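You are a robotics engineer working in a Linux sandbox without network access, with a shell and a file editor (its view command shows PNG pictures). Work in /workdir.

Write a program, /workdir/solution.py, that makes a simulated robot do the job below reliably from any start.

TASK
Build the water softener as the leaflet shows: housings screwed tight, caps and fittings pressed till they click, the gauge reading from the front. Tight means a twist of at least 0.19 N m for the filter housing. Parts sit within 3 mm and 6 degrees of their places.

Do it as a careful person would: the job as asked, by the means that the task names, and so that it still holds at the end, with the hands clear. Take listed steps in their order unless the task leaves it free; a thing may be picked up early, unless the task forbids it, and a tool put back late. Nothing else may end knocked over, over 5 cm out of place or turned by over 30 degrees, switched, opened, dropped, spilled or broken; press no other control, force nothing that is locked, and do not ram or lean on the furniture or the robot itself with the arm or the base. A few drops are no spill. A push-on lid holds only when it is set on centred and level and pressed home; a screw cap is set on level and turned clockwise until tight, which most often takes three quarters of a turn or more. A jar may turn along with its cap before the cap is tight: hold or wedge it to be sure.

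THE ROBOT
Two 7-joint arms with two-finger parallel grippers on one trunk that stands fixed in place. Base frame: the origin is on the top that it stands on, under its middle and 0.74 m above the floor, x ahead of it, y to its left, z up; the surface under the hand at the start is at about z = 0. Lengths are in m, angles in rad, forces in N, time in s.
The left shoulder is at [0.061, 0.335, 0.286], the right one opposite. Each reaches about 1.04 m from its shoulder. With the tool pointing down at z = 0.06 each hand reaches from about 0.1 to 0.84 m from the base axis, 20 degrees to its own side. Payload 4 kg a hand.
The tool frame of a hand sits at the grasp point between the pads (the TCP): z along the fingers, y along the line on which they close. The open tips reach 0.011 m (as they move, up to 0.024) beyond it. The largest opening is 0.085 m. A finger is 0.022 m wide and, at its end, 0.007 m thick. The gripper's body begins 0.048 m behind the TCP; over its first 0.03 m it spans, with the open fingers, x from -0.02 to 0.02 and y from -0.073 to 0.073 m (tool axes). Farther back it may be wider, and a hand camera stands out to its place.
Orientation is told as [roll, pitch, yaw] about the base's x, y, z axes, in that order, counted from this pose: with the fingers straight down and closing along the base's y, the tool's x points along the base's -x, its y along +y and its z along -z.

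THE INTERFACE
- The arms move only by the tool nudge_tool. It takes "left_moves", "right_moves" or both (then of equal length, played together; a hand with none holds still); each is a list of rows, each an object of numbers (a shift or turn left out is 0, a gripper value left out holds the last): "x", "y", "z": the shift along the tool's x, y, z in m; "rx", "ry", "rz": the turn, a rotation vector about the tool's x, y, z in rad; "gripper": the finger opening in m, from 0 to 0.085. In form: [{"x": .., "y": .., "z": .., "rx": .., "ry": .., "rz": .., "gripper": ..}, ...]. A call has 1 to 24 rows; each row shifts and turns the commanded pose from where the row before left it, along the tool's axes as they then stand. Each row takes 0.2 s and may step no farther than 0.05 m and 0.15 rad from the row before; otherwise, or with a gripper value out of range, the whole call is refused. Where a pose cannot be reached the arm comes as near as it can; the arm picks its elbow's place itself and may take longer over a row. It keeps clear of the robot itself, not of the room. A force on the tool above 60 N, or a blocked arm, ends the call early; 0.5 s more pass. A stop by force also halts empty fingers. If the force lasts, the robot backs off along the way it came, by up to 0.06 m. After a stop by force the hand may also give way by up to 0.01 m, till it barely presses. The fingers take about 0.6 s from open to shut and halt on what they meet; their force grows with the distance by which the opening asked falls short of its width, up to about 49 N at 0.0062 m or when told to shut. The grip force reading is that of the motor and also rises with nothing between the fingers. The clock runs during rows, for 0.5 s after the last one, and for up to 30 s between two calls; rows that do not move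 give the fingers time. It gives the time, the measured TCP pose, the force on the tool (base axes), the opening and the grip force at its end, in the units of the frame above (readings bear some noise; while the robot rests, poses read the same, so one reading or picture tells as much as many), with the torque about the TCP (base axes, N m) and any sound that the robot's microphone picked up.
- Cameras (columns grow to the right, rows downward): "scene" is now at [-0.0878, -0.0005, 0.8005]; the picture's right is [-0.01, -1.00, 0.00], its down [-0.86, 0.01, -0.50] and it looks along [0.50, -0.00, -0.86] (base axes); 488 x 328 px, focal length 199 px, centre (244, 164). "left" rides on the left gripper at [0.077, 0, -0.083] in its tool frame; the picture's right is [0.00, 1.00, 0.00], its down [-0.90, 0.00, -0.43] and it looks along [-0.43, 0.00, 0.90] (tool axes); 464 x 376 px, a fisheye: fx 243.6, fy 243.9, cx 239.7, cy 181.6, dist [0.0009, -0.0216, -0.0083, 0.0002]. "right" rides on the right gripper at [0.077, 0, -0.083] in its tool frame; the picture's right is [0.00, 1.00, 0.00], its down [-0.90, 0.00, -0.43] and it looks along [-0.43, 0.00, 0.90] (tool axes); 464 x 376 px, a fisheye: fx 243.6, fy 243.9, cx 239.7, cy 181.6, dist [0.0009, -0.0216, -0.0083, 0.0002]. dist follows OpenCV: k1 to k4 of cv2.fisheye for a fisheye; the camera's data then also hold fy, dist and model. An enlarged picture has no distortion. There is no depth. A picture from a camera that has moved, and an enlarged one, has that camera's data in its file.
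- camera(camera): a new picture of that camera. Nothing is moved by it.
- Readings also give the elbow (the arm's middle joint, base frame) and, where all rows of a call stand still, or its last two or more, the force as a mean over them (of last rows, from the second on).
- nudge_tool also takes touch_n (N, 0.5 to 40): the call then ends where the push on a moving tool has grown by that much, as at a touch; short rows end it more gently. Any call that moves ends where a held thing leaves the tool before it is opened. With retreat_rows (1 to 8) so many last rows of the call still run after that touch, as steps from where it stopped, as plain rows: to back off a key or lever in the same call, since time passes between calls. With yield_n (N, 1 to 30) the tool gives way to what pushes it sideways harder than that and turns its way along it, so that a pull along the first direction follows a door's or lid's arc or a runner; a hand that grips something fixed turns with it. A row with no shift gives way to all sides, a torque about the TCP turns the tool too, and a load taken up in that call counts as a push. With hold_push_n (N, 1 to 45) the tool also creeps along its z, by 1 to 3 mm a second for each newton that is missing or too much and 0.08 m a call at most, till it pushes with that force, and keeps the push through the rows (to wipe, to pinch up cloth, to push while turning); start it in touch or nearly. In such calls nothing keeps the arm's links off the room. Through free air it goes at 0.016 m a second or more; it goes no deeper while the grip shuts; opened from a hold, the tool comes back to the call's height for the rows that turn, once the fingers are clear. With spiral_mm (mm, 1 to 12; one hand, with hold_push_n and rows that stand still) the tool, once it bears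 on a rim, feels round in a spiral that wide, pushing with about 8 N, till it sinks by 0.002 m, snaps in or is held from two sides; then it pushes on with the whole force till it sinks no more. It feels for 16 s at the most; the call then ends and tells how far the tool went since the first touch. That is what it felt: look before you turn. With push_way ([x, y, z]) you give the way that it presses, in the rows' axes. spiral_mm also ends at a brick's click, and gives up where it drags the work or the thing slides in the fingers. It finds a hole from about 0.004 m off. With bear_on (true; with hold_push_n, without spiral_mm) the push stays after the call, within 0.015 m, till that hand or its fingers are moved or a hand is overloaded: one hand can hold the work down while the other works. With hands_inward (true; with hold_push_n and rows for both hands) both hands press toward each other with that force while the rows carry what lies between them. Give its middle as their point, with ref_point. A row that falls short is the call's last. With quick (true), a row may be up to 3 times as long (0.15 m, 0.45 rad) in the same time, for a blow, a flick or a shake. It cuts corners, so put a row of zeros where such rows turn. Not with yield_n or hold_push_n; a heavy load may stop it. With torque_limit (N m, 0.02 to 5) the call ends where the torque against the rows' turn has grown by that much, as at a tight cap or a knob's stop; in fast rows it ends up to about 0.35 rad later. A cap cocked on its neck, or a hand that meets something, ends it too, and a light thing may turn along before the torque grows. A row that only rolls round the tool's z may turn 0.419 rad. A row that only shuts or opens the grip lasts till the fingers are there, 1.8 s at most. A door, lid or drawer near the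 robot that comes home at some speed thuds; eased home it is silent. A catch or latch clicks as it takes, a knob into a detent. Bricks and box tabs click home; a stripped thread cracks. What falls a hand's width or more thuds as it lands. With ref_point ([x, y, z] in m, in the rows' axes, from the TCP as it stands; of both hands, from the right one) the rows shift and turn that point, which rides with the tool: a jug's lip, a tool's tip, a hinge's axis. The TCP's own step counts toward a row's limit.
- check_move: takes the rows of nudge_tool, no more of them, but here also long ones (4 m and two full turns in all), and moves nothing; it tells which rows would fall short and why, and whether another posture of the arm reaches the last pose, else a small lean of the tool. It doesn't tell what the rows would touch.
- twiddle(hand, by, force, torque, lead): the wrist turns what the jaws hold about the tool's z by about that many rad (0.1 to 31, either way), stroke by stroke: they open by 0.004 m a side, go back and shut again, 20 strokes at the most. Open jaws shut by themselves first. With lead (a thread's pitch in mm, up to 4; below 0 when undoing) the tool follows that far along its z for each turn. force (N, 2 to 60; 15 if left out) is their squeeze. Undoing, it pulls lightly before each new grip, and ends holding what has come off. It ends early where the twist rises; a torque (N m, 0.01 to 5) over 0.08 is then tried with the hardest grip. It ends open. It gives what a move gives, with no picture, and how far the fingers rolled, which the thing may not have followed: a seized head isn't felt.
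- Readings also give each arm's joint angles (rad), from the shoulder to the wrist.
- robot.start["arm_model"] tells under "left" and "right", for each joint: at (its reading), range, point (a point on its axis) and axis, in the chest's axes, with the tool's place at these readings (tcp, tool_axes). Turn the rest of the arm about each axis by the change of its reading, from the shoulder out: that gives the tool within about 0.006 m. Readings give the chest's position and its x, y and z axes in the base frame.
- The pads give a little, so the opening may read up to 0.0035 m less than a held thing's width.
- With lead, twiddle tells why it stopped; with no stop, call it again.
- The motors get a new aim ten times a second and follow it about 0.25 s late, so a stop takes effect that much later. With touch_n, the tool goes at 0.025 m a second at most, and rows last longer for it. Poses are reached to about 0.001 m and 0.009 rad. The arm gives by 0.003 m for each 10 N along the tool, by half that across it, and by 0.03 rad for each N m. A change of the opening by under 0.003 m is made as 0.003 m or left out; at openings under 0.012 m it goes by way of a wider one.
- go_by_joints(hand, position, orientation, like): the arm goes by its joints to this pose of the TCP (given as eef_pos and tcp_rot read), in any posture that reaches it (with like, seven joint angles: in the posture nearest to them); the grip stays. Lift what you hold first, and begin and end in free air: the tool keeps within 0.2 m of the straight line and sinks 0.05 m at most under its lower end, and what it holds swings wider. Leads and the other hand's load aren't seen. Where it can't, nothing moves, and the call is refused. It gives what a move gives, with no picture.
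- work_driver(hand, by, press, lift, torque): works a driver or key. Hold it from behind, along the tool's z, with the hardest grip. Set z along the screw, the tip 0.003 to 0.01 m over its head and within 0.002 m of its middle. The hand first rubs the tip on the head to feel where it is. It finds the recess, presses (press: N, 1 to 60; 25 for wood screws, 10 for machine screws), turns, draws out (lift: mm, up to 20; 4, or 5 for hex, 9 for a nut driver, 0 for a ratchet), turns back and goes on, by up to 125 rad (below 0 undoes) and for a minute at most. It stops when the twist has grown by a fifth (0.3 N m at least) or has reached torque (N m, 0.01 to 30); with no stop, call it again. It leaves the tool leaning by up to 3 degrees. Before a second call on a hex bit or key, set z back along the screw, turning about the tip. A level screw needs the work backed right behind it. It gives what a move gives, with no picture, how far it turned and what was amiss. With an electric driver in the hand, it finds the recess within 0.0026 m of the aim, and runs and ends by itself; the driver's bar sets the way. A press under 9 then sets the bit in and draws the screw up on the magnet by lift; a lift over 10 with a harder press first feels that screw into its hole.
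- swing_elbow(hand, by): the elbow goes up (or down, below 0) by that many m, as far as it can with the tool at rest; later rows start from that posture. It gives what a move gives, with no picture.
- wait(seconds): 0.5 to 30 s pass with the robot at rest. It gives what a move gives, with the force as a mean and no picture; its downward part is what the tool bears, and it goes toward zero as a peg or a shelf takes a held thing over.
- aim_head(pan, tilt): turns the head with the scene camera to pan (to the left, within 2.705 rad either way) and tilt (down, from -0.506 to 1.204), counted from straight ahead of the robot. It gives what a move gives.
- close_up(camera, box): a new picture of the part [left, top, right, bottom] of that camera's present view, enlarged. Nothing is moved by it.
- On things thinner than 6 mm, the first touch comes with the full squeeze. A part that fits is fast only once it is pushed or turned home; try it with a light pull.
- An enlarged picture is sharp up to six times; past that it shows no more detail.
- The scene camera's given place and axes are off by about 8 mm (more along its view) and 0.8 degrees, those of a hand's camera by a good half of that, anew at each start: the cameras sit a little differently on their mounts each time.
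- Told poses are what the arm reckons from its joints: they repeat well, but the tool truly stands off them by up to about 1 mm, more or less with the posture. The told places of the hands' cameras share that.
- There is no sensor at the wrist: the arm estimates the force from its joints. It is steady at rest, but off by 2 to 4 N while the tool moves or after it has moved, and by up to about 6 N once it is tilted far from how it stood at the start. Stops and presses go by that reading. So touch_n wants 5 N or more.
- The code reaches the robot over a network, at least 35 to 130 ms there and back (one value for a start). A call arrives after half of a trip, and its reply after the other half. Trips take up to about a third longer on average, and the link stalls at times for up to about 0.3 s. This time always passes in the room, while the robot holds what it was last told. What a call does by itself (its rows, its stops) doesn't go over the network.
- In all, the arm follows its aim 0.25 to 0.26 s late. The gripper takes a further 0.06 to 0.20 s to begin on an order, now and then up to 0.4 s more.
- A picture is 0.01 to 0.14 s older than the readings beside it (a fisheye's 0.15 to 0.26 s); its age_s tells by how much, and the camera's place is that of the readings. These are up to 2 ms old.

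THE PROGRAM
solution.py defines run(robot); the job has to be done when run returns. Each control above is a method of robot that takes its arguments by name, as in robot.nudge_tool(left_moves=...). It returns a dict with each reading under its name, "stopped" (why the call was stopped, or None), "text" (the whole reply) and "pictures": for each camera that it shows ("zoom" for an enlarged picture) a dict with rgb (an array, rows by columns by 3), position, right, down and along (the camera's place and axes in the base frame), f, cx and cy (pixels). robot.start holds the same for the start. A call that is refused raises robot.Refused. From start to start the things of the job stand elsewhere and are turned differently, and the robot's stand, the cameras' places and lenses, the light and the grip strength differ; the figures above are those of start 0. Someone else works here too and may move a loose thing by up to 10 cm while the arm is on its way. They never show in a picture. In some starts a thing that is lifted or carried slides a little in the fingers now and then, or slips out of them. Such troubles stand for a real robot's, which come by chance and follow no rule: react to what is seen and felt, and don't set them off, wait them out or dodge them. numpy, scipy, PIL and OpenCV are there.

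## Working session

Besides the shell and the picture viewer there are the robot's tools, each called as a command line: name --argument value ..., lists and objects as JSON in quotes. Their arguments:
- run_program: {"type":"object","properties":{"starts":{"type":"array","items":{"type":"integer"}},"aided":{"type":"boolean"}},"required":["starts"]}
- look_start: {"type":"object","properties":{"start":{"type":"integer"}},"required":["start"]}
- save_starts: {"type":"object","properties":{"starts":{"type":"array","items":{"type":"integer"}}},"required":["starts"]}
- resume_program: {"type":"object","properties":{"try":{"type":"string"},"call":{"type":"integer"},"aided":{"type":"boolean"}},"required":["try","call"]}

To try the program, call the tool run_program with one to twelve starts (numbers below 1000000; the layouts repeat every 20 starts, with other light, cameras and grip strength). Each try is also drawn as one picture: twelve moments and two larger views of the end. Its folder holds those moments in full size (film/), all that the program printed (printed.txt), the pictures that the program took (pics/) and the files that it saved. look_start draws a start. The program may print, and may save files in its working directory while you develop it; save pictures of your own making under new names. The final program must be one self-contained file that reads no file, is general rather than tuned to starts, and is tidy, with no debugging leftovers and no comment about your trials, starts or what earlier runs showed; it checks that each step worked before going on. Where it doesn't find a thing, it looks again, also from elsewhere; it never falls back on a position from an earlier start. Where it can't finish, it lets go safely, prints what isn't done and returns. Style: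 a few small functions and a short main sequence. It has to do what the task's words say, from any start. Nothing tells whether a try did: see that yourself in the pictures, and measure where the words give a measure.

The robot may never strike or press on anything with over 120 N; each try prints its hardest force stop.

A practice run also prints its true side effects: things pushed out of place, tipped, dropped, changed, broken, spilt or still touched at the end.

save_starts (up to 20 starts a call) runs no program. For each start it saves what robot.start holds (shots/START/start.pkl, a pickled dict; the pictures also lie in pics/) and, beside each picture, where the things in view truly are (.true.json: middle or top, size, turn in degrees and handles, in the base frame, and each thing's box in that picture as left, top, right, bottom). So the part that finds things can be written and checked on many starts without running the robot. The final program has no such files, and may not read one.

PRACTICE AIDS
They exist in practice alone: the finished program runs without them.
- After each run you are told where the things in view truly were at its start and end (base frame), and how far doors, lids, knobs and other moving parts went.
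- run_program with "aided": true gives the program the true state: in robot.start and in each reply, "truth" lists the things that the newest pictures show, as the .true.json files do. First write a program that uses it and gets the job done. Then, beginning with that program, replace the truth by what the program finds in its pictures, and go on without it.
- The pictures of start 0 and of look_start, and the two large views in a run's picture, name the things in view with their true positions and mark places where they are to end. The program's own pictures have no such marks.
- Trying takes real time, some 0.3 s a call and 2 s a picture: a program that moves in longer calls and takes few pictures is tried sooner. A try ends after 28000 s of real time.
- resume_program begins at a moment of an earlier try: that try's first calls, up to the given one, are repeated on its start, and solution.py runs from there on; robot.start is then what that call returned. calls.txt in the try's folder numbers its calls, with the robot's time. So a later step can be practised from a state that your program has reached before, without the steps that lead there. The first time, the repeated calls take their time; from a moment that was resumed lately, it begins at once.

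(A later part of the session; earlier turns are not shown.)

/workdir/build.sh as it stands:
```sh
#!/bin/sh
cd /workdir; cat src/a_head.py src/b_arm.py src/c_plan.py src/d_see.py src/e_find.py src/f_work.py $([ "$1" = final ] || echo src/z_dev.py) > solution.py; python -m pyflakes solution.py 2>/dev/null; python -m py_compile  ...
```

```bash
cd /workdir && cat src/z_dev.py src/x_drop.py; for f in tmp/ed.py tmp/tr.sh tmp/data.py tmp/t_base.py tmp/t_drop.py; do echo "--- $f"; cat $f; done; ls runs; nproc; free -g
```

```text
# ---- development logger
import pickle, time, sys
LOG=[]; TRACE=open('trace.txt','w'); TRUTH=[]
def note(*a):
    print(*a,file=TRACE); TRACE.flush()
def things_of(r):
    t=r.get('truth'); return [] if t is None else t if isinstance(t,list) else t['things']
np.set_printoptions(precision=4,suppress=True,linewidth=200)
class Spy:
    def __init__(s,robot): s.r=robot; s.start=robot.start; s.Refused=robot.Refused; s.n=0; s.last=robot.start
    def __getattr__(s,name):
        def call(**kw):
            side=kw.get('hand') or ('left' if 'left_moves' in kw else 'right' if 'right_moves' in kw else None)
            f=sys._getframe(1); who=[]
            while f and f.f_code.co_name!='run' and len(who)<4:
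                if f.f_code.co_name not in('nudge','<genexpr>','<listcomp>','wrapped','fit_part'): who.append(f.f_code.co_name)
                f=f.f_back
            args={k:(len(v) if 'moves' in k else np.round(v,3).tolist() if not isinstance(v,str) else v) for k,v in kw.items() if k not in('hand','push_way')}
            head='<'.join(who)
            try: r=getattr(s.r,name)(**kw)
            except s.r.Refused as e: note('  REFUSED',head,side,args,e); raise
            s.n+=1
            if 'time' in r: s.last=r
            if name in('camera','close_up'):
                TRUTH[:]=things_of(r); pic=r['pictures'][kw['camera'] if name=='camera' else 'zoom']
                LOG.append(dict(n=s.n,who=head,cam=kw['camera'],box=kw.get('box'),pic={k:v for k,v in pic.items() if k!='rgb'},mounts={a.side:a.mount for a in ARMS},truth=things_of(r),
                                read={k:v for k,v in s.last.items() if k not in('pictures','text','truth','arm_model')}))
                note(s.n,'  picture',len(LOG)-1,head,kw['camera'],kw.get('box',''))
            elif side:
                if name=='go_by_joints': args={'off':np.round(abs(np.array(kw['like'])-r[side+'_joint angles']).max(),2).tolist()}
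                extra={k:str(v)[:110] for k,v in r.items() if not k.startswith(('left_','right_','left joints','right joints','chest','head','time','truth','pictures','text','stopped','stops so far'))}
                note(s.n,r['time'],side[0].upper(),head,{k:v for k,v in args.items() if 'moves' not in k} or '',r[side+'_eef_pos'],r[side+'_tcp_rot'],'F',r[side+'_ft_force'],'w',r[side+'_gripper_width'],r[side+'_grip_force'],
                     ('STOP '+r['stopped'].replace('the force on the tool changed by as much as was asked','touch').split(';')[0]) if r['stopped'] else '',extra or '')
            elif r.get('heard'): note(s.n,name,'heard',r['heard'])
            return r
        return call
def versus(kind,pose):
    m=Thing(kind,pose).middle; ts=[t for t in TRUTH if t['name']==kind.name]; tilt=np.degrees(np.arccos(np.clip(pose[2,2],-1,1)))
    out=f'{m} tilt {tilt:.0f}'
    if ts:
        t=min(ts,key=lambda t:np.linalg.norm(m-t['centre'])); e=(m-t['centre'])*1000
        out+=f" | err {e[0]:.1f} {e[1]:.1f} {e[2]:.1f} true tilt {t['tilt']}"+(f" yaw err {(np.degrees(np.arctan2(pose[1,0],pose[0,0]))-t['yaw']+180)%360-180:.1f}" if kind is GAUGE else '')
    return out
def base_versus(p):
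    t=[t for l in LOG for t in l['truth'] if 'base' in t['name']]
    return f"{p[:2,3]} {np.degrees(np.arctan2(p[1,0],p[0,0])):.1f}"+(f" | true {t[-1]['centre'][:2]} {t[-1]['yaw']}" if t else '')
LAST={}; ARMS=[]
_init=Arm.__init__
Arm.__init__=lambda s,*a:(ARMS.append(s),_init(s,*a))[1]
def watch(name,tell):
    f=globals()[name]
    def wrapped(*a,**k):
        r=f(*a,**k); LAST[name]=r; tell(r,*a,**k); return r
    globals()[name]=wrapped
def state(): 
    if LOG: LOG[-1].setdefault('mounts',{a.side:a.mount for a in LAST.get('arms',[])})
watch('settle',lambda *a:None); watch('locate',lambda *a:None); watch('read_dial',lambda r,v,p:note('    dial',f'{r[1]:.2f}',versus(GAUGE,r[0])))
watch('examine',lambda r,v,t,reach,*a:(LOG[-1].setdefault('examine',(t.kind.name,t.pose,[x.pose for x in v],reach)),note('    examine',t.kind.name,len(v),f"{LAST['locate'][1]:.2f}",'NONE' if r is None else '',versus(t.kind,LAST['locate'][0] if r is None else r))))
_aim=aim_load
def aim_load(arm,plan):
    h=arm.held[1]; r=_aim(arm,plan); k=arm.held[0].kind; LOG[-1]['hold']=(k.name,h,arm.pose,arm.pose@arm.mount@arm.camera)
    note('    hold',k.name,f'sunk {gap(h,arm.held[1])[0]*1000:.0f}',versus(k,arm.pose@arm.held[1])); return r
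watch('refine_base',lambda r,v,b,rough:note('    refine',len(v),'marks',r[1],f'off {gap(r[0],b)[0]*1000:.1f} mm {np.degrees(gap(r[0],b)[1]):.1f}',base_versus(r[0])))
watch('calibrate',lambda r,*a:note('    calibrate',r[2],f'{r[3]:.2f}',base_versus(r[1])))
watch('find_base',lambda r,*a:note('    find_base',f'{r[1]:.2f}',base_versus(r[0])))
watch('fit_base',lambda r,v,p,steps:len(steps)==3 and LOG[-1].setdefault('base',(p,v.pose)))
def lean(p): return round(float(np.arccos(np.clip(-p[2,2],-1,1))),2)
def planned(r,arms,tb,th,seat,shunned=(),moves=3):
    if moves<3: return
    LOG[-1]['plan']=dict(base=tb.base,spots=list(tb.spots),things=[(t.kind.name,t.pose,t.seated) for t in tb.things],thing=tb.things.index(th),seat=seat,shunned=list(shunned),arms=[(a.side,a.joints,a.aim,a.width) for a in arms])
    note('== plan',th.kind.name,*((r.arm.side,'final' if r.final else 'aside',f'cost {r.cost:.1f} width {r.width} lean',lean(th.pose@r.grasp),lean(r.goal@r.grasp),r.goal[:3,3]) if r else ('NONE',)),f'cpu {time.process_time():.0f}')
watch('next_move',planned)
watch('feel_top',lambda r,*a:note('    proud',round(r*1000,1)))
_print=print
def print(*a,**k):
    _print(*a,**k)
    if 'file' not in k: _print('PRINT',*a,file=TRACE)
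_run=run
def run(robot):
    t0=time.time()
    try: _run(Spy(robot))
    finally:
        pickle.dump(LOG,open('log.pkl','wb')); note('real',time.time()-t0,'cpu',time.process_time())
def let_fall(arms,table,plan,rng):
    arm=plan.arm; thing=arm.held[0]
    goal=raised(plan.goal@np.linalg.inv(arm.held[1]),thing.kind.entry+0.03); start=arm.aim
    f=rng.uniform(0.1,0.95); p=start[:3,3]*(1-f)+goal[:3,3]*f
    for axes in (start[:3,:3],goal[:3,:3]):
        mid=frame(p,axes)
        if arm.solve(mid[None])[1][0]>0: break
    while mid[2,3]<0.3 and table.clearance(*arm.body(arm.solve(mid[None])[0],0.07,arm.load()),thing,False).min()<0.02: mid=raised(mid,0.01)
    travel(arm,table,mid)
    d=(goal[:3,3]-start[:3,3])*(1,1,0); d=d/np.linalg.norm(d)*0.018
    rows=arm.rows(frame(d)@arm.aim,0.007); rows[0]['gripper']=min(arm.width+0.008,0.085)
    at=Thing(thing.kind,arm.pose@arm.held[1]).middle; held,arm.held=arm.held,None
    arm.nudge(rows+[{}]*4); arm.aim=arm.pose; arm.held=held
    note('DROP',thing.kind.name,at); return at
def _run(robot):
    arms,table=[Arm(robot,'left'),Arm(robot,'right')],Table()
    survey(robot,arms,table); rng=np.random.default_rng(int(table.base[0,3]*1e4)); gone=[]
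    for i in (6,7,14,15,8,9,3,5,0,10,4):
        kind,seat=STEPS[i]
        try:
            thing=min([t for t in table.things if t.kind is kind and t not in gone],key=lambda t:np.linalg.norm(t.place-table.base[:3,3]))
            plan=next_move(arms,table,thing,seat); pick(arms,table,thing,plan)
            at=let_fall(arms,table,plan,rng); arm=plan.arm; arm.held=None; table.things.remove(thing)
            arm.rise(0.05); found=None; eye=None
            for k in range(3):
                v=outlook(arms,table,at*(1,1,0)+(0,0,0.02),0.3,eye).look(); eye=v.eye
                ts=[t for t in TRUTH if t['name']==kind.name and all(np.linalg.norm(o.middle-t['centre'])>0.012 for o in table.things if o.kind is kind)]
                if ts: found=ts[0]; break
            if not found:
                a=outlook(arms,table,at*(1,1,0)+(0,0,0.02),0.3); a.look(at*(1,1,0),0.25)
                ts=[t for t in TRUTH if t['name']==kind.name and all(np.linalg.norm(o.middle-t['centre'])>0.012 for o in table.things if o.kind is kind)]
                if not ts: note('FELL',kind.name,'unseen'); continue
                found=ts[0]
            c=np.array(found['centre']); note('FELL',kind.name,'from',at.round(3),'went',round(float(np.linalg.norm((c-at)[:2])),3),found['centre'],found['tilt'],found['yaw'],'off base',round(float(table.off_base(c)),3))
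            eye=None
            for k in range(2):
                a=outlook(arms,table,c,0.3*k,eye); v=a.look(); LOG[-1]['wide']=(kind.name,found,v.pose); eye=v.eye
                v=a.look(c,span(kind)+0.03); LOG[-1]['fell']=(kind.name,found,v.pose)
            t=Thing(kind,frame(c-(0,0,kind.height/2))); table.things.append(t); gone.append(t)
        except Trouble as e:
            print(kind.name,e); recover(arms,table)
--- tmp/ed.py
def sub(p,*pairs):
    p='/workdir/src/'+p+'.py'; s=open(p).read()
    for a,b in zip(pairs[::2],pairs[1::2]):
        assert s.count(a)==1,(p,a,s.count(a)); s=s.replace(a,b)
    open(p,'w').write(s)
--- tmp/tr.sh
#!/bin/sh
# tr.sh run first last : the trace of plans first..last, shortened
awk -v a=$2 -v b=${3:-$2} '/== plan/{n++} n>=a&&n<=b' /workdir/runs/$1/trace.txt | grep -v -E "${4:-picture|grip<approach|go<approach|slide<approach}" | sed -e 's/stopped in row [0-9]* ([a-z]* hand): //' -e "s/{'touch_n': 8} //" -e "s/{'off': [0-9.]*} //" -e 's/, /,/g' -e 's/  */ /g' | cut -c1-200
--- tmp/data.py
import pickle,glob,cv2,numpy as np,sys
sys.path.insert(0,'/workdir'); sys.path.insert(0,'/workdir/tmp')
np.set_printoptions(precision=2,suppress=True,linewidth=170)
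def log(run):
    L=pickle.load(open(f'/workdir/runs/{run}/log.pkl','rb'))
    for l in L: l['pic']['rgb']=cv2.imdecode(l['pic']['rgb'],1); l['run']=run; l.setdefault('tag','')
    return L
def runs(*pats): return [f.split('/')[-2] for p in pats for f in sorted(glob.glob(f'/workdir/runs/{p}/log.pkl'))]
def sheet(ims,cols,scale=1,out='/workdir/tmp/a.png'):
    ims=[cv2.resize(i,None,fx=scale,fy=scale,interpolation=cv2.INTER_AREA if scale<1 else cv2.INTER_CUBIC) for i in ims]
    h=max(i.shape[0] for i in ims);w=max(i.shape[1] for i in ims); W=np.zeros((h*((len(ims)+cols-1)//cols),w*min(cols,len(ims)),3),np.uint8)
    for k,i in enumerate(ims): W[(k//cols)*h:(k//cols)*h+i.shape[0],(k%cols)*w:(k%cols)*w+i.shape[1]]=i
    cv2.imwrite(out,W[:,:,::-1])
def log(run,lazy=False):
    L=pickle.load(open(f'/workdir/runs/{run}/log.pkl','rb')); F=[f for f in sorted(glob.glob(f'/workdir/runs/{run}/pics/*.png'),key=lambda f:int(f.split('/')[-1].split('_')[0])) if '/000_' not in f]
    for i,l in enumerate(L):
        l['run']=run; l['i']=i; l.setdefault('tag','')
        if 'rgb' in l['pic']: l['pic']['rgb']=cv2.imdecode(l['pic']['rgb'],1)
        else:
            l['file']=F[len(F)-len(L)+i]
            if not lazy: load(l)
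    return L
def load(l):
    if 'rgb' not in l['pic']: l['pic']['rgb']=np.ascontiguousarray(cv2.imread(l['file'])[:,:,::-1])
    return l['pic']
--- tmp/t_base.py
from data import *
from mock import build
import time
M=build('a_head','b_arm','c_plan','d_see','e_find','f_work'); globals().update({k:v for k,v in M.__dict__.items() if not k.startswith('__')})
def true_base(tr):
    t=[t for t in tr if 'base' in t['name']][0]; return frame([*t['centre'][:2],0],turn('z',np.radians(t['yaw'])))
def tool(l): return frame(l['read'][l['cam']+'_eef_pos'],Rotation.from_euler('xyz',l['read'][l['cam']+'_tcp_rot']).as_matrix()@DOWN)
def g(a,b): d,t=gap(a,b); return f'{d*1000:.1f}mm/{np.degrees(t):.1f}'
if __name__=='__main__':
    from mock import truth_of
    import vis0
    pics=[(i,pickle.load(open(f'/workdir/shots/{i}/start.pkl','rb'))['pictures']['scene'],true_base(truth_of(i))) for i in range(20)]
    pics+=[(r,vis0.load(f'/workdir/runs/{r}/pics/000_scene.png'),true_base(sum([l['truth'] for l in log(r)[:6]],[]))) for r in runs('018_*')]
    for i,p,T in pics:
        t0=time.time(); v=View(p); G=guess_base(v); R=[fit_base([v],x,(0.004,0.002)) for x in G]
        print(i,[f'{g(x,T)}:{s:.2f}' for x,s in R],round(time.time()-t0,1))
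--- tmp/t_drop.py
from t_base import *
KINDS={k.name:k for k,_ in STEPS}
def paint(v,kind,pose,im=None,col=(255,0,255)):
    im=v.picture['rgb'].copy() if im is None else im
    eye=(np.linalg.inv(pose)@np.r_[v.eye,1])[None,:3]
    for d in kind.body:
        cv2.polylines(im,[(v.project(carry(pose,outline(d,eye)[0]))*8).astype(np.int32)],True,col,2,cv2.LINE_AA,3)
    cv2.circle(im,tuple(int(x) for x in v.project(pose[:3,3])),7,(0,255,0),-1)
    return im
want=sys.argv[1]; ims=[]; t0=time.time()
for r in runs('023_*'):
    L=log(r,True); P=[l['plan'] for l in L if 'plan' in l]
    for l in L:
        if 'wide' not in l or want not in l['wide'][0]: continue
        name,t,vp=l['wide']; kind=KINDS[name]; v=View(load(l)); v.pose=vp
        p=[x['plan'] for x in L[:l['i']] if 'plan' in x][-1]
        tb=Table(); tb.base=p['base']; tb.spots=p['spots']; tb.things=[Thing(KINDS[n],q,s) for i,(n,q,s) in enumerate(p['things']) if i!=p['thing']]
        z=L[l['i']+1]; c=np.array(t['centre'])
        c=np.array(min([u['centre'] for u in z['truth'] if u['name']==name]+[c+1],key=lambda u:np.linalg.norm(u-c)))
        H=sorted([h for h in detect(v,kind,tb) if tb.admits(h[0])],key=lambda h:-h[1]); near=[i for i,h in enumerate(H) if np.linalg.norm((h[0].middle-c)[:2])<0.02+kind.height/2]
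        out=f"{r[-1]}:{l['i']} {name[:5]} t{t['tilt']} "
        zv=View(load(z)); zv.pose=z['fell'][2]
        if near:
            h,s=H[near[0]]; out+=f"wide #{near[0]} {s:.2f} t{np.degrees(h.pitch):.0f} e{np.linalg.norm(h.middle-c)*1000:.0f}"
            q,s=locate([zv],h,0.02); q2=examine([zv],h,0.02,9); th=Thing(kind,q if q2 is None else q2)
            out+=f" | zoom {s:.2f} t{np.degrees(th.pitch):.0f} e{((th.middle-c)*1000).round()}"; im=paint(zv,kind,th.pose)
        else: out+=f"MISSED {[round(h[1],2) for h in H[:2]]}"; im=zv.picture['rgb'].copy()
        cv2.putText(im,f"{r[-1]}:{l['i']}",(5,40),0,1.4,(255,0,0),3); ims.append(im); print(out)
        l['pic'].pop('rgb'); z['pic'].pop('rgb')
sheet(ims,8,0.33); print(time.time()-t0)
002_start1
003_start1
004_start1
005_start1
006_start1
007_start1
008_start1
009_start1
010_start1
011_start1
012_start1
013_start1
014_start15
015_start0
015_start12
015_start3
015_start7
016_start12
016_start3
017_start0
017_start12
017_start15
017_start18
017_start3
017_start4
017_start6
017_start7
018_start22
018_start23
018_start26
018_start27
018_start28
018_start31
018_start33
018_start35
019_start33
020_start1
020_start22
020_start27
020_start35
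021_start1
021_start22
021_start35
022_start0
022_start1
022_start2
022_start3
022_start4
022_start5
022_start6
022_start7
023_start0
023_start2
023_start5
023_start7
023_start9
2
               total        used        free      shared  buff/cache   available
Mem:               3           0           3           0           0           3
Swap:              0           0           0
```

```bash
cd /workdir && ./build.sh && wc -l solution.py
```

```text
1333 solution.py
```

run_program --starts '[0,2,3,5,6,7,8,9,10,11]' --aided true

```text
start 0: the program ran to its end; ended at 2892 s after 2068 calls; force stops 0; side effects: none; picture: runs/024_start0/film.png
truly, at the start (base frame, m): softener base middle [0.409, -0.153, 0.043], turned 131.0 degrees; sealing ring middle [0.177, -0.014, 0.009], turned -45.0 degrees; sediment cartridge middle [0.269, 0.078, 0.041], turned -45.0 degrees; sealing ring middle [0.124, 0.039, 0.009], turned -45.0 degrees; resin cartridge middle [0.216, 0.131, 0.041], turned -45.0 degrees; sealing ring middle [0.071, 0.092, 0.009], turned -45.0 degrees; carbon cartridge middle [0.163, 0.184, 0.041], turned -45.0 degrees; cartridge cap middle [0.221, 0.03, 0.011], turned -45.0 degrees; filter housing middle [0.662, -0.309, 0.06], turned -49.0 degrees; cartridge cap middle [0.168, 0.083, 0.011], turned -45.0 degrees; filter housing middle [0.73, -0.372, 0.06], turned -49.0 degrees; cartridge cap middle [0.115, 0.136, 0.011], turned -45.0 degrees; filter housing middle [0.75, -0.265, 0.06], turned -49.0 degrees; inlet nipple middle [0.398, -0.375, 0.009], turned -60.0 degrees; outlet nipple middle [0.458, -0.426, 0.009], turned 97.0 degrees; pressure gauge middle [0.66, -0.443, 0.015], turned -49.0 degrees
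truly, at the end (base frame, m): softener base middle [0.409, -0.152, 0.043], turned 129.0 degrees; sediment cartridge middle [0.444, -0.239, 0.092], turned -142.0 degrees; resin cartridge middle [0.387, -0.17, 0.092], turned -81.0 degrees; sealing ring middle [0.331, -0.1, 0.051], turned -51.0 degrees; carbon cartridge middle [0.331, -0.1, 0.092], turned -111.0 degrees; cartridge cap middle [0.444, -0.239, 0.128], turned -65.0 degrees; filter housing middle [0.444, -0.24, 0.09], turned -39.0 degrees; cartridge cap middle [0.387, -0.17, 0.128], turned -51.0 degrees; filter housing middle [0.33, -0.1, 0.09], turned 7.0 degrees; cartridge cap middle [0.331, -0.1, 0.128], turned -97.0 degrees; filter housing middle [0.387, -0.17, 0.09], turned -69.0 degrees; inlet nipple middle [0.515, -0.214, 0.056], turned -110.0 degrees; outlet nipple middle [0.37, -0.036, 0.056], turned -81.0 degrees; pressure gauge middle [0.468, -0.156, 0.045], turned 128.0 degrees; blending knob middle [0.417, -0.094, 0.044], turned 33.0 degrees; leaflet middle [0.59, 0.025, 0.133], turned -45.0 degrees
cartridge cap: the fingers did not close on it
cartridge cap: it is no longer where it was
filter housing: it is no longer where it was
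The water softener is built.

start 2: the program ran to its end; ended at 1302 s after 707 calls; force stops 0; side effects: none; picture: runs/024_start2/film.png
truly, at the start (base frame, m): softener base middle [0.433, -0.192, 0.043], turned -175.0 degrees; sealing ring middle [0.177, -0.014, 0.009], turned -45.0 degrees; sediment cartridge middle [0.269, 0.078, 0.041], turned -45.0 degrees; sealing ring middle [0.124, 0.039, 0.009], turned -45.0 degrees; resin cartridge middle [0.216, 0.131, 0.041], turned -45.0 degrees; sealing ring middle [0.071, 0.092, 0.009], turned -45.0 degrees; carbon cartridge middle [0.163, 0.184, 0.041], turned -45.0 degrees; cartridge cap middle [0.221, 0.03, 0.011], turned -45.0 degrees; filter housing middle [0.685, -0.311, 0.06], turned -48.0 degrees; cartridge cap middle [0.168, 0.083, 0.011], turned -45.0 degrees; filter housing middle [0.754, -0.373, 0.06], turned -48.0 degrees; cartridge cap middle [0.115, 0.136, 0.011], turned -45.0 degrees; filter housing middle [0.773, -0.266, 0.06], turned -48.0 degrees; inlet nipple middle [0.47, -0.479, 0.009], turned -19.0 degrees; outlet nipple middle [0.523, -0.454, 0.009], turned -176.0 degrees; pressure gauge middle [0.684, -0.445, 0.015], turned -48.0 degrees
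truly, at the end (base frame, m): softener base middle [0.433, -0.191, 0.043], turned -176.0 degrees; sealing ring middle [0.525, -0.212, 0.051], turned -55.0 degrees; sediment cartridge middle [0.525, -0.212, 0.092], turned -130.0 degrees; resin cartridge middle [0.435, -0.219, 0.092], turned -146.0 degrees; sealing ring middle [0.345, -0.226, 0.051], turned -47.0 degrees; carbon cartridge middle [0.345, -0.226, 0.092], turned -139.0 degrees; cartridge cap middle [0.525, -0.212, 0.128], turned 35.0 degrees; filter housing middle [0.524, -0.213, 0.09], turned -59.0 degrees; cartridge cap middle [0.435, -0.219, 0.128], turned 49.0 degrees; filter housing middle [0.345, -0.226, 0.09], turned -73.0 degrees; cartridge cap middle [0.345, -0.226, 0.128], turned 34.0 degrees; filter housing middle [0.435, -0.219, 0.09], turned -56.0 degrees; inlet nipple middle [0.544, -0.14, 0.056], turned -146.0 degrees; outlet nipple middle [0.315, -0.157, 0.056], turned -46.0 degrees; pressure gauge middle [0.469, -0.145, 0.045], turned -176.0 degrees; blending knob middle [0.389, -0.151, 0.044], turned -71.0 degrees
sealing ring: it did not go on to its seat
sediment cartridge: it is no longer where it was
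cartridge cap: the fingers did not close on it
cartridge cap: it is no longer where it was
The water softener is built.

start 3: the program ran to its end; ended at 1586 s after 965 calls; force stops 2, the hardest at 103 N; side effects: none; picture: runs/024_start3/film.png
truly, at the start (base frame, m): softener base middle [0.444, 0.158, 0.043], turned 48.0 degrees; sealing ring middle [0.552, 0.389, 0.009], turned -135.0 degrees; sediment cartridge middle [0.643, 0.297, 0.041], turned -135.0 degrees; sealing ring middle [0.605, 0.442, 0.009], turned -135.0 degrees; resin cartridge middle [0.697, 0.35, 0.041], turned -135.0 degrees; sealing ring middle [0.658, 0.495, 0.009], turned -135.0 degrees; carbon cartridge middle [0.75, 0.403, 0.041], turned -135.0 degrees; cartridge cap middle [0.595, 0.345, 0.011], turned -135.0 degrees; filter housing middle [0.224, -0.099, 0.06], turned -133.0 degrees; cartridge cap middle [0.648, 0.398, 0.011], turned -135.0 degrees; filter housing middle [0.169, -0.173, 0.06], turned -133.0 degrees; cartridge cap middle [0.701, 0.451, 0.011], turned -135.0 degrees; filter housing middle [0.277, -0.182, 0.06], turned -133.0 degrees; inlet nipple middle [0.185, 0.216, 0.009], turned -100.0 degrees; outlet nipple middle [0.108, -0.033, 0.013], turned 48.0 degrees; pressure gauge middle [0.09, -0.111, 0.015], turned -133.0 degrees
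truly, at the end (base frame, m): softener base middle [0.452, 0.04, 0.043], turned 45.0 degrees; sealing ring middle [0.368, -0.004, 0.051], turned 164.0 degrees; sediment cartridge middle [0.368, -0.005, 0.092], turned -165.0 degrees; resin cartridge middle [0.432, 0.059, 0.092], turned -165.0 degrees; carbon cartridge middle [0.495, 0.122, 0.092], turned -166.0 degrees; cartridge cap middle [0.368, -0.005, 0.128], turned 150.0 degrees; filter housing middle [0.368, -0.004, 0.09], turned -88.0 degrees; cartridge cap middle [0.432, 0.059, 0.128], turned 165.0 degrees; filter housing middle [0.496, 0.123, 0.09], turned -13.0 degrees; cartridge cap middle [0.495, 0.122, 0.128], turned 179.0 degrees; filter housing middle [0.432, 0.059, 0.09], turned -163.0 degrees; inlet nipple middle [0.401, -0.072, 0.056], turned 135.0 degrees; outlet nipple middle [0.563, 0.09, 0.056], turned 118.0 degrees; pressure gauge middle [0.048, -0.085, 0.015], turned -147.0 degrees; blending knob middle [0.643, 0.298, 0.01], turned -78.0 degrees; parts tray middle [0.768, 0.432, 0.006], turned -134.0 degrees
blending knob: it is no longer where it was
blending knob: it needs another grasp
blending knob: it needs another grasp
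blending knob: it needs another grasp
blending knob: the arm did not get there
blending knob: it is no longer where it was
blending knob: it did not go on to its seat
blending knob: it did not go on to its seat
Stopped, as the blending knob could not be fitted. Not done: blending knob, pressure gauge.

start 5: the program ran to its end; ended at 1158 s after 645 calls; force stops 0; side effects: none; picture: runs/024_start5/film.png
truly, at the start (base frame, m): softener base middle [0.394, -0.177, 0.043], turned -37.0 degrees; sealing ring middle [0.177, -0.014, 0.009], turned -45.0 degrees; sediment cartridge middle [0.269, 0.078, 0.041], turned -45.0 degrees; sealing ring middle [0.124, 0.039, 0.009], turned -45.0 degrees; resin cartridge middle [0.216, 0.131, 0.041], turned -45.0 degrees; sealing ring middle [0.071, 0.092, 0.009], turned -45.0 degrees; carbon cartridge middle [0.163, 0.184, 0.041], turned -45.0 degrees; cartridge cap middle [0.221, 0.03, 0.011], turned -45.0 degrees; filter housing middle [0.626, -0.322, 0.06], turned -45.0 degrees; cartridge cap middle [0.168, 0.083, 0.011], turned -45.0 degrees; filter housing middle [0.698, -0.38, 0.06], turned -45.0 degrees; cartridge cap middle [0.115, 0.136, 0.011], turned -45.0 degrees; filter housing middle [0.711, -0.272, 0.06], turned -45.0 degrees; inlet nipple middle [0.392, -0.37, 0.009], turned -164.0 degrees; outlet nipple middle [0.564, -0.417, 0.013], turned -90.0 degrees; pressure gauge middle [0.633, -0.456, 0.015], turned -45.0 degrees
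truly, at the end (base frame, m): softener base middle [0.395, -0.177, 0.043], turned -37.0 degrees; sealing ring middle [0.34, -0.1, 0.051], turned -51.0 degrees; sediment cartridge middle [0.341, -0.1, 0.092], turned -80.0 degrees; sealing ring middle [0.412, -0.155, 0.051], turned -132.0 degrees; resin cartridge middle [0.412, -0.155, 0.092], turned -67.0 degrees; carbon cartridge middle [0.484, -0.21, 0.092], turned -99.0 degrees; cartridge cap middle [0.341, -0.1, 0.128], turned -94.0 degrees; filter housing middle [0.34, -0.1, 0.09], turned -2.0 degrees; cartridge cap middle [0.412, -0.155, 0.128], turned -67.0 degrees; filter housing middle [0.483, -0.209, 0.09], turned -8.0 degrees; cartridge cap middle [0.484, -0.21, 0.128], turned -127.0 degrees; filter housing middle [0.412, -0.155, 0.09], turned 10.0 degrees; inlet nipple middle [0.277, -0.142, 0.056], turned -84.0 degrees; outlet nipple middle [0.461, -0.281, 0.056], turned -117.0 degrees; pressure gauge middle [0.337, -0.188, 0.045], turned -37.0 degrees; blending knob middle [0.401, -0.235, 0.044], turned -7.0 degrees
sealing ring: the fingers did not close on it
sealing ring: it is no longer where it was
sealing ring: the hand did not get round it
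The water softener is built.

start 6: the program ran to its end; ended at 837 s after 455 calls; force stops 0; side effects: none; picture: runs/024_start6/film.png
truly, at the start (base frame, m): softener base middle [0.228, 0.036, 0.043], turned -114.0 degrees; sealing ring middle [0.215, 0.265, 0.009], turned -90.0 degrees; sediment cartridge middle [0.345, 0.265, 0.041], turned -90.0 degrees; sealing ring middle [0.215, 0.34, 0.009], turned -90.0 degrees; resin cartridge middle [0.345, 0.34, 0.041], turned -90.0 degrees; sealing ring middle [0.215, 0.415, 0.009], turned -90.0 degrees; carbon cartridge middle [0.345, 0.415, 0.041], turned -90.0 degrees; cartridge cap middle [0.277, 0.265, 0.011], turned -90.0 degrees; filter housing middle [0.311, -0.3, 0.06], turned -90.0 degrees; cartridge cap middle [0.277, 0.34, 0.011], turned -90.0 degrees; filter housing middle [0.321, -0.392, 0.06], turned -90.0 degrees; cartridge cap middle [0.277, 0.415, 0.011], turned -90.0 degrees; filter housing middle [0.406, -0.325, 0.06], turned -90.0 degrees; inlet nipple middle [0.129, -0.218, 0.009], turned -174.0 degrees; outlet nipple middle [0.186, -0.271, 0.013], turned 69.0 degrees; pressure gauge middle [0.221, -0.4, 0.015], turned -90.0 degrees
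truly, at the end (base frame, m): softener base middle [0.251, 0.23, 0.052], turned -47.0 degrees; sealing ring middle [0.211, 0.314, 0.059], turned -77.0 degrees; sediment cartridge middle [0.211, 0.315, 0.1], turned -112.0 degrees; sealing ring middle [0.272, 0.249, 0.059], turned -36.0 degrees; resin cartridge middle [0.271, 0.249, 0.1], turned -149.0 degrees; sealing ring middle [0.332, 0.182, 0.059], turned -47.0 degrees; carbon cartridge middle [0.332, 0.183, 0.1], turned -127.0 degrees; cartridge cap middle [0.211, 0.315, 0.137], turned -52.0 degrees; filter housing middle [0.21, 0.315, 0.099], turned 81.0 degrees; cartridge cap middle [0.271, 0.249, 0.137], turned -59.0 degrees; filter housing middle [0.332, 0.182, 0.107], turned 39.0 degrees; cartridge cap middle [0.332, 0.183, 0.137], turned -37.0 degrees; filter housing middle [0.271, 0.249, 0.099], turned -12.0 degrees; inlet nipple middle [0.129, -0.218, 0.009], turned -174.0 degrees; outlet nipple middle [0.185, -0.27, 0.012], turned 159.0 degrees; pressure gauge middle [0.221, -0.4, 0.015], turned -90.0 degrees
sealing ring: the fingers did not close on it
sealing ring: it is no longer where it was
filter housing: it is no longer where it was
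filter housing: it did not go on to its seat
Stopped, as it slipped out of the fingers. Not done: filter housing, inlet nipple, outlet nipple, blending knob, pressure gauge.

start 7: the program ran to its end; ended at 1217 s after 668 calls; force stops 0; side effects: none; picture: runs/024_start7/film.png
truly, at the start (base frame, m): softener base middle [0.393, 0.164, 0.043], turned 72.0 degrees; sealing ring middle [0.552, 0.389, 0.009], turned -135.0 degrees; sediment cartridge middle [0.643, 0.297, 0.041], turned -135.0 degrees; sealing ring middle [0.605, 0.442, 0.009], turned -135.0 degrees; resin cartridge middle [0.697, 0.35, 0.041], turned -135.0 degrees; sealing ring middle [0.658, 0.495, 0.009], turned -135.0 degrees; carbon cartridge middle [0.75, 0.403, 0.041], turned -135.0 degrees; cartridge cap middle [0.595, 0.345, 0.011], turned -135.0 degrees; filter housing middle [0.219, -0.078, 0.06], turned -126.0 degrees; cartridge cap middle [0.648, 0.398, 0.011], turned -135.0 degrees; filter housing middle [0.173, -0.158, 0.06], turned -126.0 degrees; cartridge cap middle [0.701, 0.451, 0.011], turned -135.0 degrees; filter housing middle [0.281, -0.154, 0.06], turned -126.0 degrees; inlet nipple middle [0.152, 0.144, 0.009], turned 76.0 degrees; outlet nipple middle [0.132, 0.013, 0.012], turned -50.0 degrees; pressure gauge middle [0.087, -0.105, 0.015], turned -126.0 degrees
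truly, at the end (base frame, m): softener base middle [0.393, 0.165, 0.043], turned 73.0 degrees; sealing ring middle [0.339, 0.087, 0.051], turned 163.0 degrees; sediment cartridge middle [0.339, 0.088, 0.092], turned -137.0 degrees; sealing ring middle [0.366, 0.172, 0.051], turned 157.0 degrees; resin cartridge middle [0.366, 0.173, 0.092], turned -137.0 degrees; carbon cartridge middle [0.393, 0.259, 0.092], turned -137.0 degrees; cartridge cap middle [0.339, 0.088, 0.128], turned 148.0 degrees; filter housing middle [0.339, 0.087, 0.09], turned -114.0 degrees; cartridge cap middle [0.366, 0.173, 0.128], turned 147.0 degrees; filter housing middle [0.393, 0.259, 0.09], turned 142.0 degrees; cartridge cap middle [0.393, 0.259, 0.128], turned -137.0 degrees; filter housing middle [0.366, 0.173, 0.09], turned -67.0 degrees; inlet nipple middle [0.399, 0.042, 0.056], turned -122.0 degrees; outlet nipple middle [0.468, 0.262, 0.056], turned 100.0 degrees; pressure gauge middle [0.422, 0.114, 0.045], turned 74.0 degrees; blending knob middle [0.446, 0.19, 0.044], turned 118.0 degrees
sealing ring: the fingers did not close on it
sealing ring: it is no longer where it was
outlet nipple: the hand did not get round it
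pressure gauge: the base is not to be seen
The water softener is built.

start 8: the program ran to its end; ended at 2907 s after 2159 calls; force stops 1, the hardest at 78 N; side effects: none; picture: runs/024_start8/film.png
truly, at the start (base frame, m): softener base middle [0.33, 0.085, 0.043], turned 3.0 degrees; sealing ring middle [0.265, 0.315, 0.009], turned -90.0 degrees; sediment cartridge middle [0.395, 0.315, 0.041], turned -90.0 degrees; sealing ring middle [0.265, 0.39, 0.009], turned -90.0 degrees; resin cartridge middle [0.395, 0.39, 0.041], turned -90.0 degrees; sealing ring middle [0.265, 0.465, 0.009], turned -90.0 degrees; carbon cartridge middle [0.395, 0.465, 0.041], turned -90.0 degrees; cartridge cap middle [0.327, 0.315, 0.011], turned -90.0 degrees; filter housing middle [0.376, -0.253, 0.06], turned -82.0 degrees; cartridge cap middle [0.327, 0.39, 0.011], turned -90.0 degrees; filter housing middle [0.399, -0.342, 0.06], turned -82.0 degrees; cartridge cap middle [0.327, 0.465, 0.011], turned -90.0 degrees; filter housing middle [0.473, -0.264, 0.06], turned -82.0 degrees; inlet nipple middle [0.231, -0.124, 0.009], turned 3.0 degrees; outlet nipple middle [0.305, -0.254, 0.013], turned 169.0 degrees; pressure gauge middle [0.301, -0.364, 0.015], turned -82.0 degrees
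truly, at the end (base frame, m): softener base middle [0.115, -0.048, 0.043], turned 46.0 degrees; sediment cartridge middle [0.032, -0.093, 0.092], turned -120.0 degrees; sealing ring middle [0.094, -0.029, 0.051], turned -44.0 degrees; resin cartridge middle [0.094, -0.029, 0.092], turned -134.0 degrees; sealing ring middle [0.156, 0.036, 0.051], turned -44.0 degrees; carbon cartridge middle [0.156, 0.037, 0.092], turned -122.0 degrees; cartridge cap middle [0.032, -0.093, 0.128], turned -60.0 degrees; filter housing middle [0.032, -0.094, 0.09], turned -16.0 degrees; cartridge cap middle [0.094, -0.029, 0.128], turned -59.0 degrees; filter housing middle [0.157, 0.036, 0.09], turned 35.0 degrees; cartridge cap middle [0.156, 0.037, 0.128], turned -122.0 degrees; filter housing middle [0.095, -0.029, 0.091], turned 53.0 degrees; inlet nipple middle [0.264, 0.317, 0.026], turned -60.0 degrees; outlet nipple middle [0.305, -0.256, 0.013], turned -101.0 degrees; pressure gauge middle [0.301, -0.364, 0.015], turned -82.0 degrees; blending knob middle [0.339, -0.418, 0.014], turned -82.0 degrees
filter housing: it is no longer where it was
inlet nipple: it needs another grasp
inlet nipple: it is no longer where it was
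inlet nipple: the hand did not get round it
inlet nipple: the base is not to be seen
inlet nipple: the base is not to be seen
inlet nipple: the base is not to be seen
inlet nipple: the base is not to be seen
inlet nipple: the base is not to be seen
Stopped, as the inlet nipple could not be fitted. Not done: inlet nipple, outlet nipple, blending knob, pressure gauge.

start 9: the program ran to its end; ended at 1212 s after 622 calls; force stops 0; side effects: none; picture: runs/024_start9/film.png
truly, at the start (base frame, m): softener base middle [0.27, 0.13, 0.043], turned -12.0 degrees; sealing ring middle [0.215, 0.315, 0.009], turned -90.0 degrees; sediment cartridge middle [0.345, 0.315, 0.041], turned -90.0 degrees; sealing ring middle [0.215, 0.39, 0.009], turned -90.0 degrees; resin cartridge middle [0.345, 0.39, 0.041], turned -90.0 degrees; sealing ring middle [0.215, 0.465, 0.009], turned -90.0 degrees; carbon cartridge middle [0.345, 0.465, 0.041], turned -90.0 degrees; cartridge cap middle [0.277, 0.315, 0.011], turned -90.0 degrees; filter housing middle [0.352, -0.249, 0.06], turned -95.0 degrees; cartridge cap middle [0.277, 0.39, 0.011], turned -90.0 degrees; filter housing middle [0.354, -0.342, 0.06], turned -95.0 degrees; cartridge cap middle [0.277, 0.465, 0.011], turned -90.0 degrees; filter housing middle [0.445, -0.282, 0.06], turned -95.0 degrees; inlet nipple middle [0.184, -0.092, 0.009], turned 54.0 degrees; outlet nipple middle [0.131, -0.169, 0.009], turned -143.0 degrees; pressure gauge middle [0.254, -0.341, 0.015], turned -95.0 degrees
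truly, at the end (base frame, m): softener base middle [0.27, 0.131, 0.043], turned -12.0 degrees; sediment cartridge middle [0.188, 0.176, 0.092], turned 168.0 degrees; resin cartridge middle [0.275, 0.158, 0.092], turned -177.0 degrees; sealing ring middle [0.363, 0.139, 0.051], turned -87.0 degrees; carbon cartridge middle [0.363, 0.139, 0.092], turned -177.0 degrees; cartridge cap middle [0.188, 0.176, 0.128], turned -102.0 degrees; filter housing middle [0.187, 0.177, 0.09], turned -59.0 degrees; cartridge cap middle [0.275, 0.158, 0.128], turned -87.0 degrees; filter housing middle [0.363, 0.139, 0.09], turned -45.0 degrees; cartridge cap middle [0.363, 0.139, 0.128], turned -72.0 degrees; filter housing middle [0.275, 0.158, 0.09], turned -29.0 degrees; inlet nipple middle [0.148, 0.113, 0.056], turned -150.0 degrees; outlet nipple middle [0.373, 0.065, 0.056], turned -82.0 degrees; pressure gauge middle [0.222, 0.097, 0.045], turned -13.0 degrees; blending knob middle [0.3, 0.08, 0.044], turned -177.0 degrees; leaflet middle [0.535, 0.05, 0.133], turned -90.0 degrees
outlet nipple: it needs another grasp
outlet nipple: it needs another grasp
pressure gauge: it needs another grasp
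pressure gauge: it needs another grasp
The water softener is built.

start 10: the program ran to its end; ended at 1227 s after 630 calls; force stops 1, the hardest at 60 N; side effects: none; picture: runs/024_start10/film.png
truly, at the start (base frame, m): softener base middle [0.366, 0.121, 0.043], turned -43.0 degrees; sealing ring middle [0.315, 0.365, 0.009], turned -90.0 degrees; sediment cartridge middle [0.445, 0.365, 0.041], turned -90.0 degrees; sealing ring middle [0.315, 0.44, 0.009], turned -90.0 degrees; resin cartridge middle [0.445, 0.44, 0.041], turned -90.0 degrees; sealing ring middle [0.315, 0.515, 0.009], turned -90.0 degrees; carbon cartridge middle [0.445, 0.515, 0.041], turned -90.0 degrees; cartridge cap middle [0.377, 0.365, 0.011], turned -90.0 degrees; filter housing middle [0.425, -0.195, 0.06], turned -83.0 degrees; cartridge cap middle [0.377, 0.44, 0.011], turned -90.0 degrees; filter housing middle [0.447, -0.285, 0.06], turned -83.0 degrees; cartridge cap middle [0.377, 0.515, 0.011], turned -90.0 degrees; filter housing middle [0.523, -0.208, 0.06], turned -83.0 degrees; inlet nipple middle [0.175, -0.139, 0.009], turned -146.0 degrees; outlet nipple middle [0.217, -0.072, 0.009], turned 11.0 degrees; pressure gauge middle [0.349, -0.306, 0.015], turned -83.0 degrees
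truly, at the end (base frame, m): softener base middle [0.366, 0.121, 0.043], turned -43.0 degrees; sealing ring middle [0.319, 0.202, 0.051], turned -88.0 degrees; sediment cartridge middle [0.319, 0.203, 0.092], turned -133.0 degrees; sealing ring middle [0.385, 0.141, 0.051], turned -103.0 degrees; resin cartridge middle [0.385, 0.141, 0.092], turned -118.0 degrees; sealing ring middle [0.451, 0.08, 0.051], turned 139.0 degrees; carbon cartridge middle [0.452, 0.081, 0.092], turned -102.0 degrees; cartridge cap middle [0.319, 0.203, 0.128], turned -103.0 degrees; filter housing middle [0.319, 0.203, 0.09], turned -65.0 degrees; cartridge cap middle [0.385, 0.141, 0.128], turned -104.0 degrees; filter housing middle [0.451, 0.081, 0.09], turned -77.0 degrees; cartridge cap middle [0.452, 0.081, 0.128], turned -162.0 degrees; filter housing middle [0.385, 0.142, 0.09], turned -2.0 degrees; inlet nipple middle [0.252, 0.167, 0.056], turned -120.0 degrees; outlet nipple middle [0.422, 0.011, 0.056], turned -164.0 degrees; pressure gauge middle [0.308, 0.117, 0.045], turned -42.0 degrees
outlet nipple: it did not click
The water softener is built.

start 11: the program ran to its end; ended at 981 s after 857 calls; force stops 0; side effects: none; picture: runs/024_start11/film.png
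truly, at the start (base frame, m): softener base middle [0.407, 0.151, 0.043], turned -138.0 degrees; sealing ring middle [0.552, 0.389, 0.009], turned -135.0 degrees; sediment cartridge middle [0.643, 0.297, 0.041], turned -135.0 degrees; sealing ring middle [0.605, 0.442, 0.009], turned -135.0 degrees; resin cartridge middle [0.697, 0.35, 0.041], turned -135.0 degrees; sealing ring middle [0.658, 0.495, 0.009], turned -135.0 degrees; carbon cartridge middle [0.75, 0.403, 0.041], turned -135.0 degrees; cartridge cap middle [0.595, 0.345, 0.011], turned -135.0 degrees; filter housing middle [0.22, -0.079, 0.06], turned -126.0 degrees; cartridge cap middle [0.648, 0.398, 0.011], turned -135.0 degrees; filter housing middle [0.175, -0.159, 0.06], turned -126.0 degrees; cartridge cap middle [0.701, 0.451, 0.011], turned -135.0 degrees; filter housing middle [0.283, -0.155, 0.06], turned -126.0 degrees; inlet nipple middle [0.11, 0.108, 0.009], turned -150.0 degrees; outlet nipple middle [0.187, 0.145, 0.009], turned -84.0 degrees; pressure gauge middle [0.089, -0.107, 0.015], turned -126.0 degrees
truly, at the end (base frame, m): softener base middle [0.592, 0.302, 0.051], turned -93.0 degrees; sediment cartridge middle [0.623, 0.388, 0.105], turned -123.0 degrees; sealing ring middle [0.619, 0.3, 0.059], turned 178.0 degrees; resin cartridge middle [0.617, 0.299, 0.1], turned 134.0 degrees; sealing ring middle [0.614, 0.21, 0.055], turned -165.0 degrees; carbon cartridge middle [0.612, 0.208, 0.096], turned -134.0 degrees; cartridge cap middle [0.621, 0.386, 0.141], turned -93.0 degrees; filter housing middle [0.623, 0.388, 0.111], turned -92.0 degrees; cartridge cap middle [0.616, 0.297, 0.137], turned 178.0 degrees; filter housing middle [0.175, -0.159, 0.06], turned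 -126.0 degrees; cartridge cap middle [0.611, 0.207, 0.132], turned -105.0 degrees; filter housing middle [0.358, 0.684, 0.029], turned 90.0 degrees; inlet nipple middle [0.11, 0.108, 0.009], turned -150.0 degrees; outlet nipple middle [0.187, 0.145, 0.009], turned -84.0 degrees; pressure gauge middle [0.089, -0.107, 0.015], turned -126.0 degrees; blending knob middle [0.079, -0.171, 0.014], turned -126.0 degrees
filter housing: it did not go on to its seat
filter housing: it is no longer where it was
filter housing: it is no longer where it was
filter housing: it is no longer where it was
filter housing: the hand did not get round it
filter housing: it is no longer where it was
filter housing: it is no longer where it was
filter housing: the base is not to be seen
filter housing: it is no longer where it was
filter housing: it is no longer where it was
Stopped, as the filter housing could not be fitted. Not done: filter housing, filter housing, filter housing, inlet nipple, outlet nipple, blending knob, pressure gauge.
```

```bash
cd /workdir; for s in 6 11; do echo "=== $s"; grep -n -E "== plan|PRINT" runs/024_start$s/trace.txt | cut -c1-150; done
```

```text
=== 6
77:== plan sealing ring left final cost 5.0 width 0.032 lean 0.45 0.45 [0.2902 0.1076 0.046 ] cpu 23
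101:== plan sealing ring left final cost 6.4 width 0.032 lean 0.6 0.6 [0.2548 0.0258 0.046 ] cpu 24
128:== plan sealing ring left final cost 6.7 width 0.032 lean 0.3 0.3 [ 0.2179 -0.0575  0.046 ] cpu 24
141:PRINT sealing ring: the fingers did not close on it
144:== plan sealing ring left final cost 7.0 width 0.032 lean 0.3 0.3 [ 0.2179 -0.0575  0.046 ] cpu 25
149:PRINT sealing ring: it is no longer where it was
157:== plan sealing ring left final cost 6.7 width 0.032 lean 0.45 0.45 [ 0.2179 -0.0575  0.046 ] cpu 25
182:== plan sediment cartridge left final cost 1.2 width 0.035 lean 0.0 0.0 [0.2912 0.1051 0.055 ] cpu 26
217:== plan resin cartridge left final cost 1.9 width 0.035 lean 0.0 0.0 [0.2546 0.0244 0.055 ] cpu 27
242:== plan carbon cartridge left final cost 2.2 width 0.035 lean 0.0 0.0 [ 0.2179 -0.058   0.055 ] cpu 28
268:== plan cartridge cap left final cost 3.0 width 0.024 lean 0.3 0.3 [0.2903 0.1069 0.121 ] cpu 29
295:== plan cartridge cap left final cost 3.2 width 0.024 lean 0.3 0.3 [0.2533 0.0249 0.121 ] cpu 30
325:== plan cartridge cap left final cost 3.6 width 0.024 lean 0.3 0.3 [ 0.2169 -0.0582  0.121 ] cpu 30
353:== plan filter housing right aside cost 21.1 width 0.058 lean 0.6 0.6 [0.2496 0.2176 0.033 ] cpu 33
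359:PRINT filter housing: it is no longer where it was
367:== plan filter housing right final cost 2.3 width 0.058 lean 0.0 0.0 [0.2895 0.1072 0.035 ] cpu 33
404:== plan filter housing right final cost 1.6 width 0.058 lean 0.0 0.0 [0.2543 0.025  0.035 ] cpu 34
443:== plan filter housing right final cost 2.5 width 0.058 lean 0.0 0.0 [ 0.2175 -0.0561  0.035 ] cpu 35
466:PRINT filter housing: it did not go on to its seat
470:PRINT Stopped, as it slipped out of the fingers. Not done: filter housing, inlet nipple, outlet nipple, blending knob, pressure gauge.
=== 11
130:== plan sealing ring left final cost 1.5 width 0.032 lean 0.0 0.0 [0.4933 0.1912 0.046 ] cpu 32
153:== plan sealing ring left final cost 1.7 width 0.032 lean 0.0 0.0 [0.4255 0.1309 0.046 ] cpu 32
179:== plan sealing ring left final cost 2.1 width 0.032 lean 0.0 0.0 [0.3578 0.0712 0.046 ] cpu 33
205:== plan sediment cartridge left final cost 0.8 width 0.035 lean 0.0 0.0 [0.4927 0.1906 0.055 ] cpu 33
229:== plan resin cartridge left final cost 1.1 width 0.035 lean 0.0 0.0 [0.4253 0.1311 0.055 ] cpu 34
254:== plan carbon cartridge left final cost 2.1 width 0.035 lean 0.0 0.0 [0.3587 0.0712 0.055 ] cpu 35
280:== plan cartridge cap left final cost 0.8 width 0.024 lean 0.0 0.0 [0.4927 0.1912 0.121 ] cpu 36
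305:== plan cartridge cap left final cost 0.8 width 0.024 lean 0.0 0.0 [0.4253 0.1309 0.121 ] cpu 37
341:== plan cartridge cap left final cost 1.4 width 0.024 lean 0.0 0.0 [0.3581 0.071  0.121 ] cpu 38
367:== plan filter housing left final cost 2.9 width 0.058 lean 0.0 0.0 [0.4928 0.1906 0.035 ] cpu 38
390:PRINT filter housing: it did not go on to its seat
398:== plan filter housing left final cost 0.5 width 0.058 lean 0.0 0.0 [0.4925 0.1907 0.035 ] cpu 39
403:PRINT filter housing: it is no longer where it was
427:== plan filter housing left final cost 0.6 width 0.058 lean 0.0 0.0 [0.4925 0.1907 0.035 ] cpu 40
432:PRINT filter housing: it is no longer where it was
470:== plan filter housing left final cost 0.6 width 0.058 lean 0.0 0.0 [0.4925 0.1907 0.035 ] cpu 42
475:PRINT filter housing: it is no longer where it was
540:== plan filter housing left final cost 0.7 width 0.058 lean 0.0 0.0 [0.4925 0.1907 0.035 ] cpu 45
546:PRINT filter housing: the hand did not get round it
549:== plan filter housing left final cost 0.7 width 0.058 lean 0.0 0.0 [0.4925 0.1907 0.035 ] cpu 46
557:PRINT filter housing: it is no longer where it was
592:== plan filter housing left final cost 0.6 width 0.058 lean 0.0 0.0 [0.4925 0.1907 0.035 ] cpu 48
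597:PRINT filter housing: it is no longer where it was
704:== plan filter housing left final cost 5.3 width 0.058 lean 0.0 0.0 [0.4925 0.1907 0.035 ] cpu 53
728:PRINT filter housing: the base is not to be seen
790:== plan filter housing left final cost 1.0 width 0.058 lean 0.0 0.0 [0.4925 0.1907 0.035 ] cpu 57
795:PRINT filter housing: it is no longer where it was
803:== plan filter housing right aside cost 20.1 width 0.058 lean 0.0 0.0 [ 0.1925 -0.1262  0.033 ] cpu 59
811:PRINT filter housing: it is no longer where it was
814:PRINT Stopped, as the filter housing could not be fitted. Not done: filter housing, filter housing, filter housing, inlet nipple, outlet nipple, b
```

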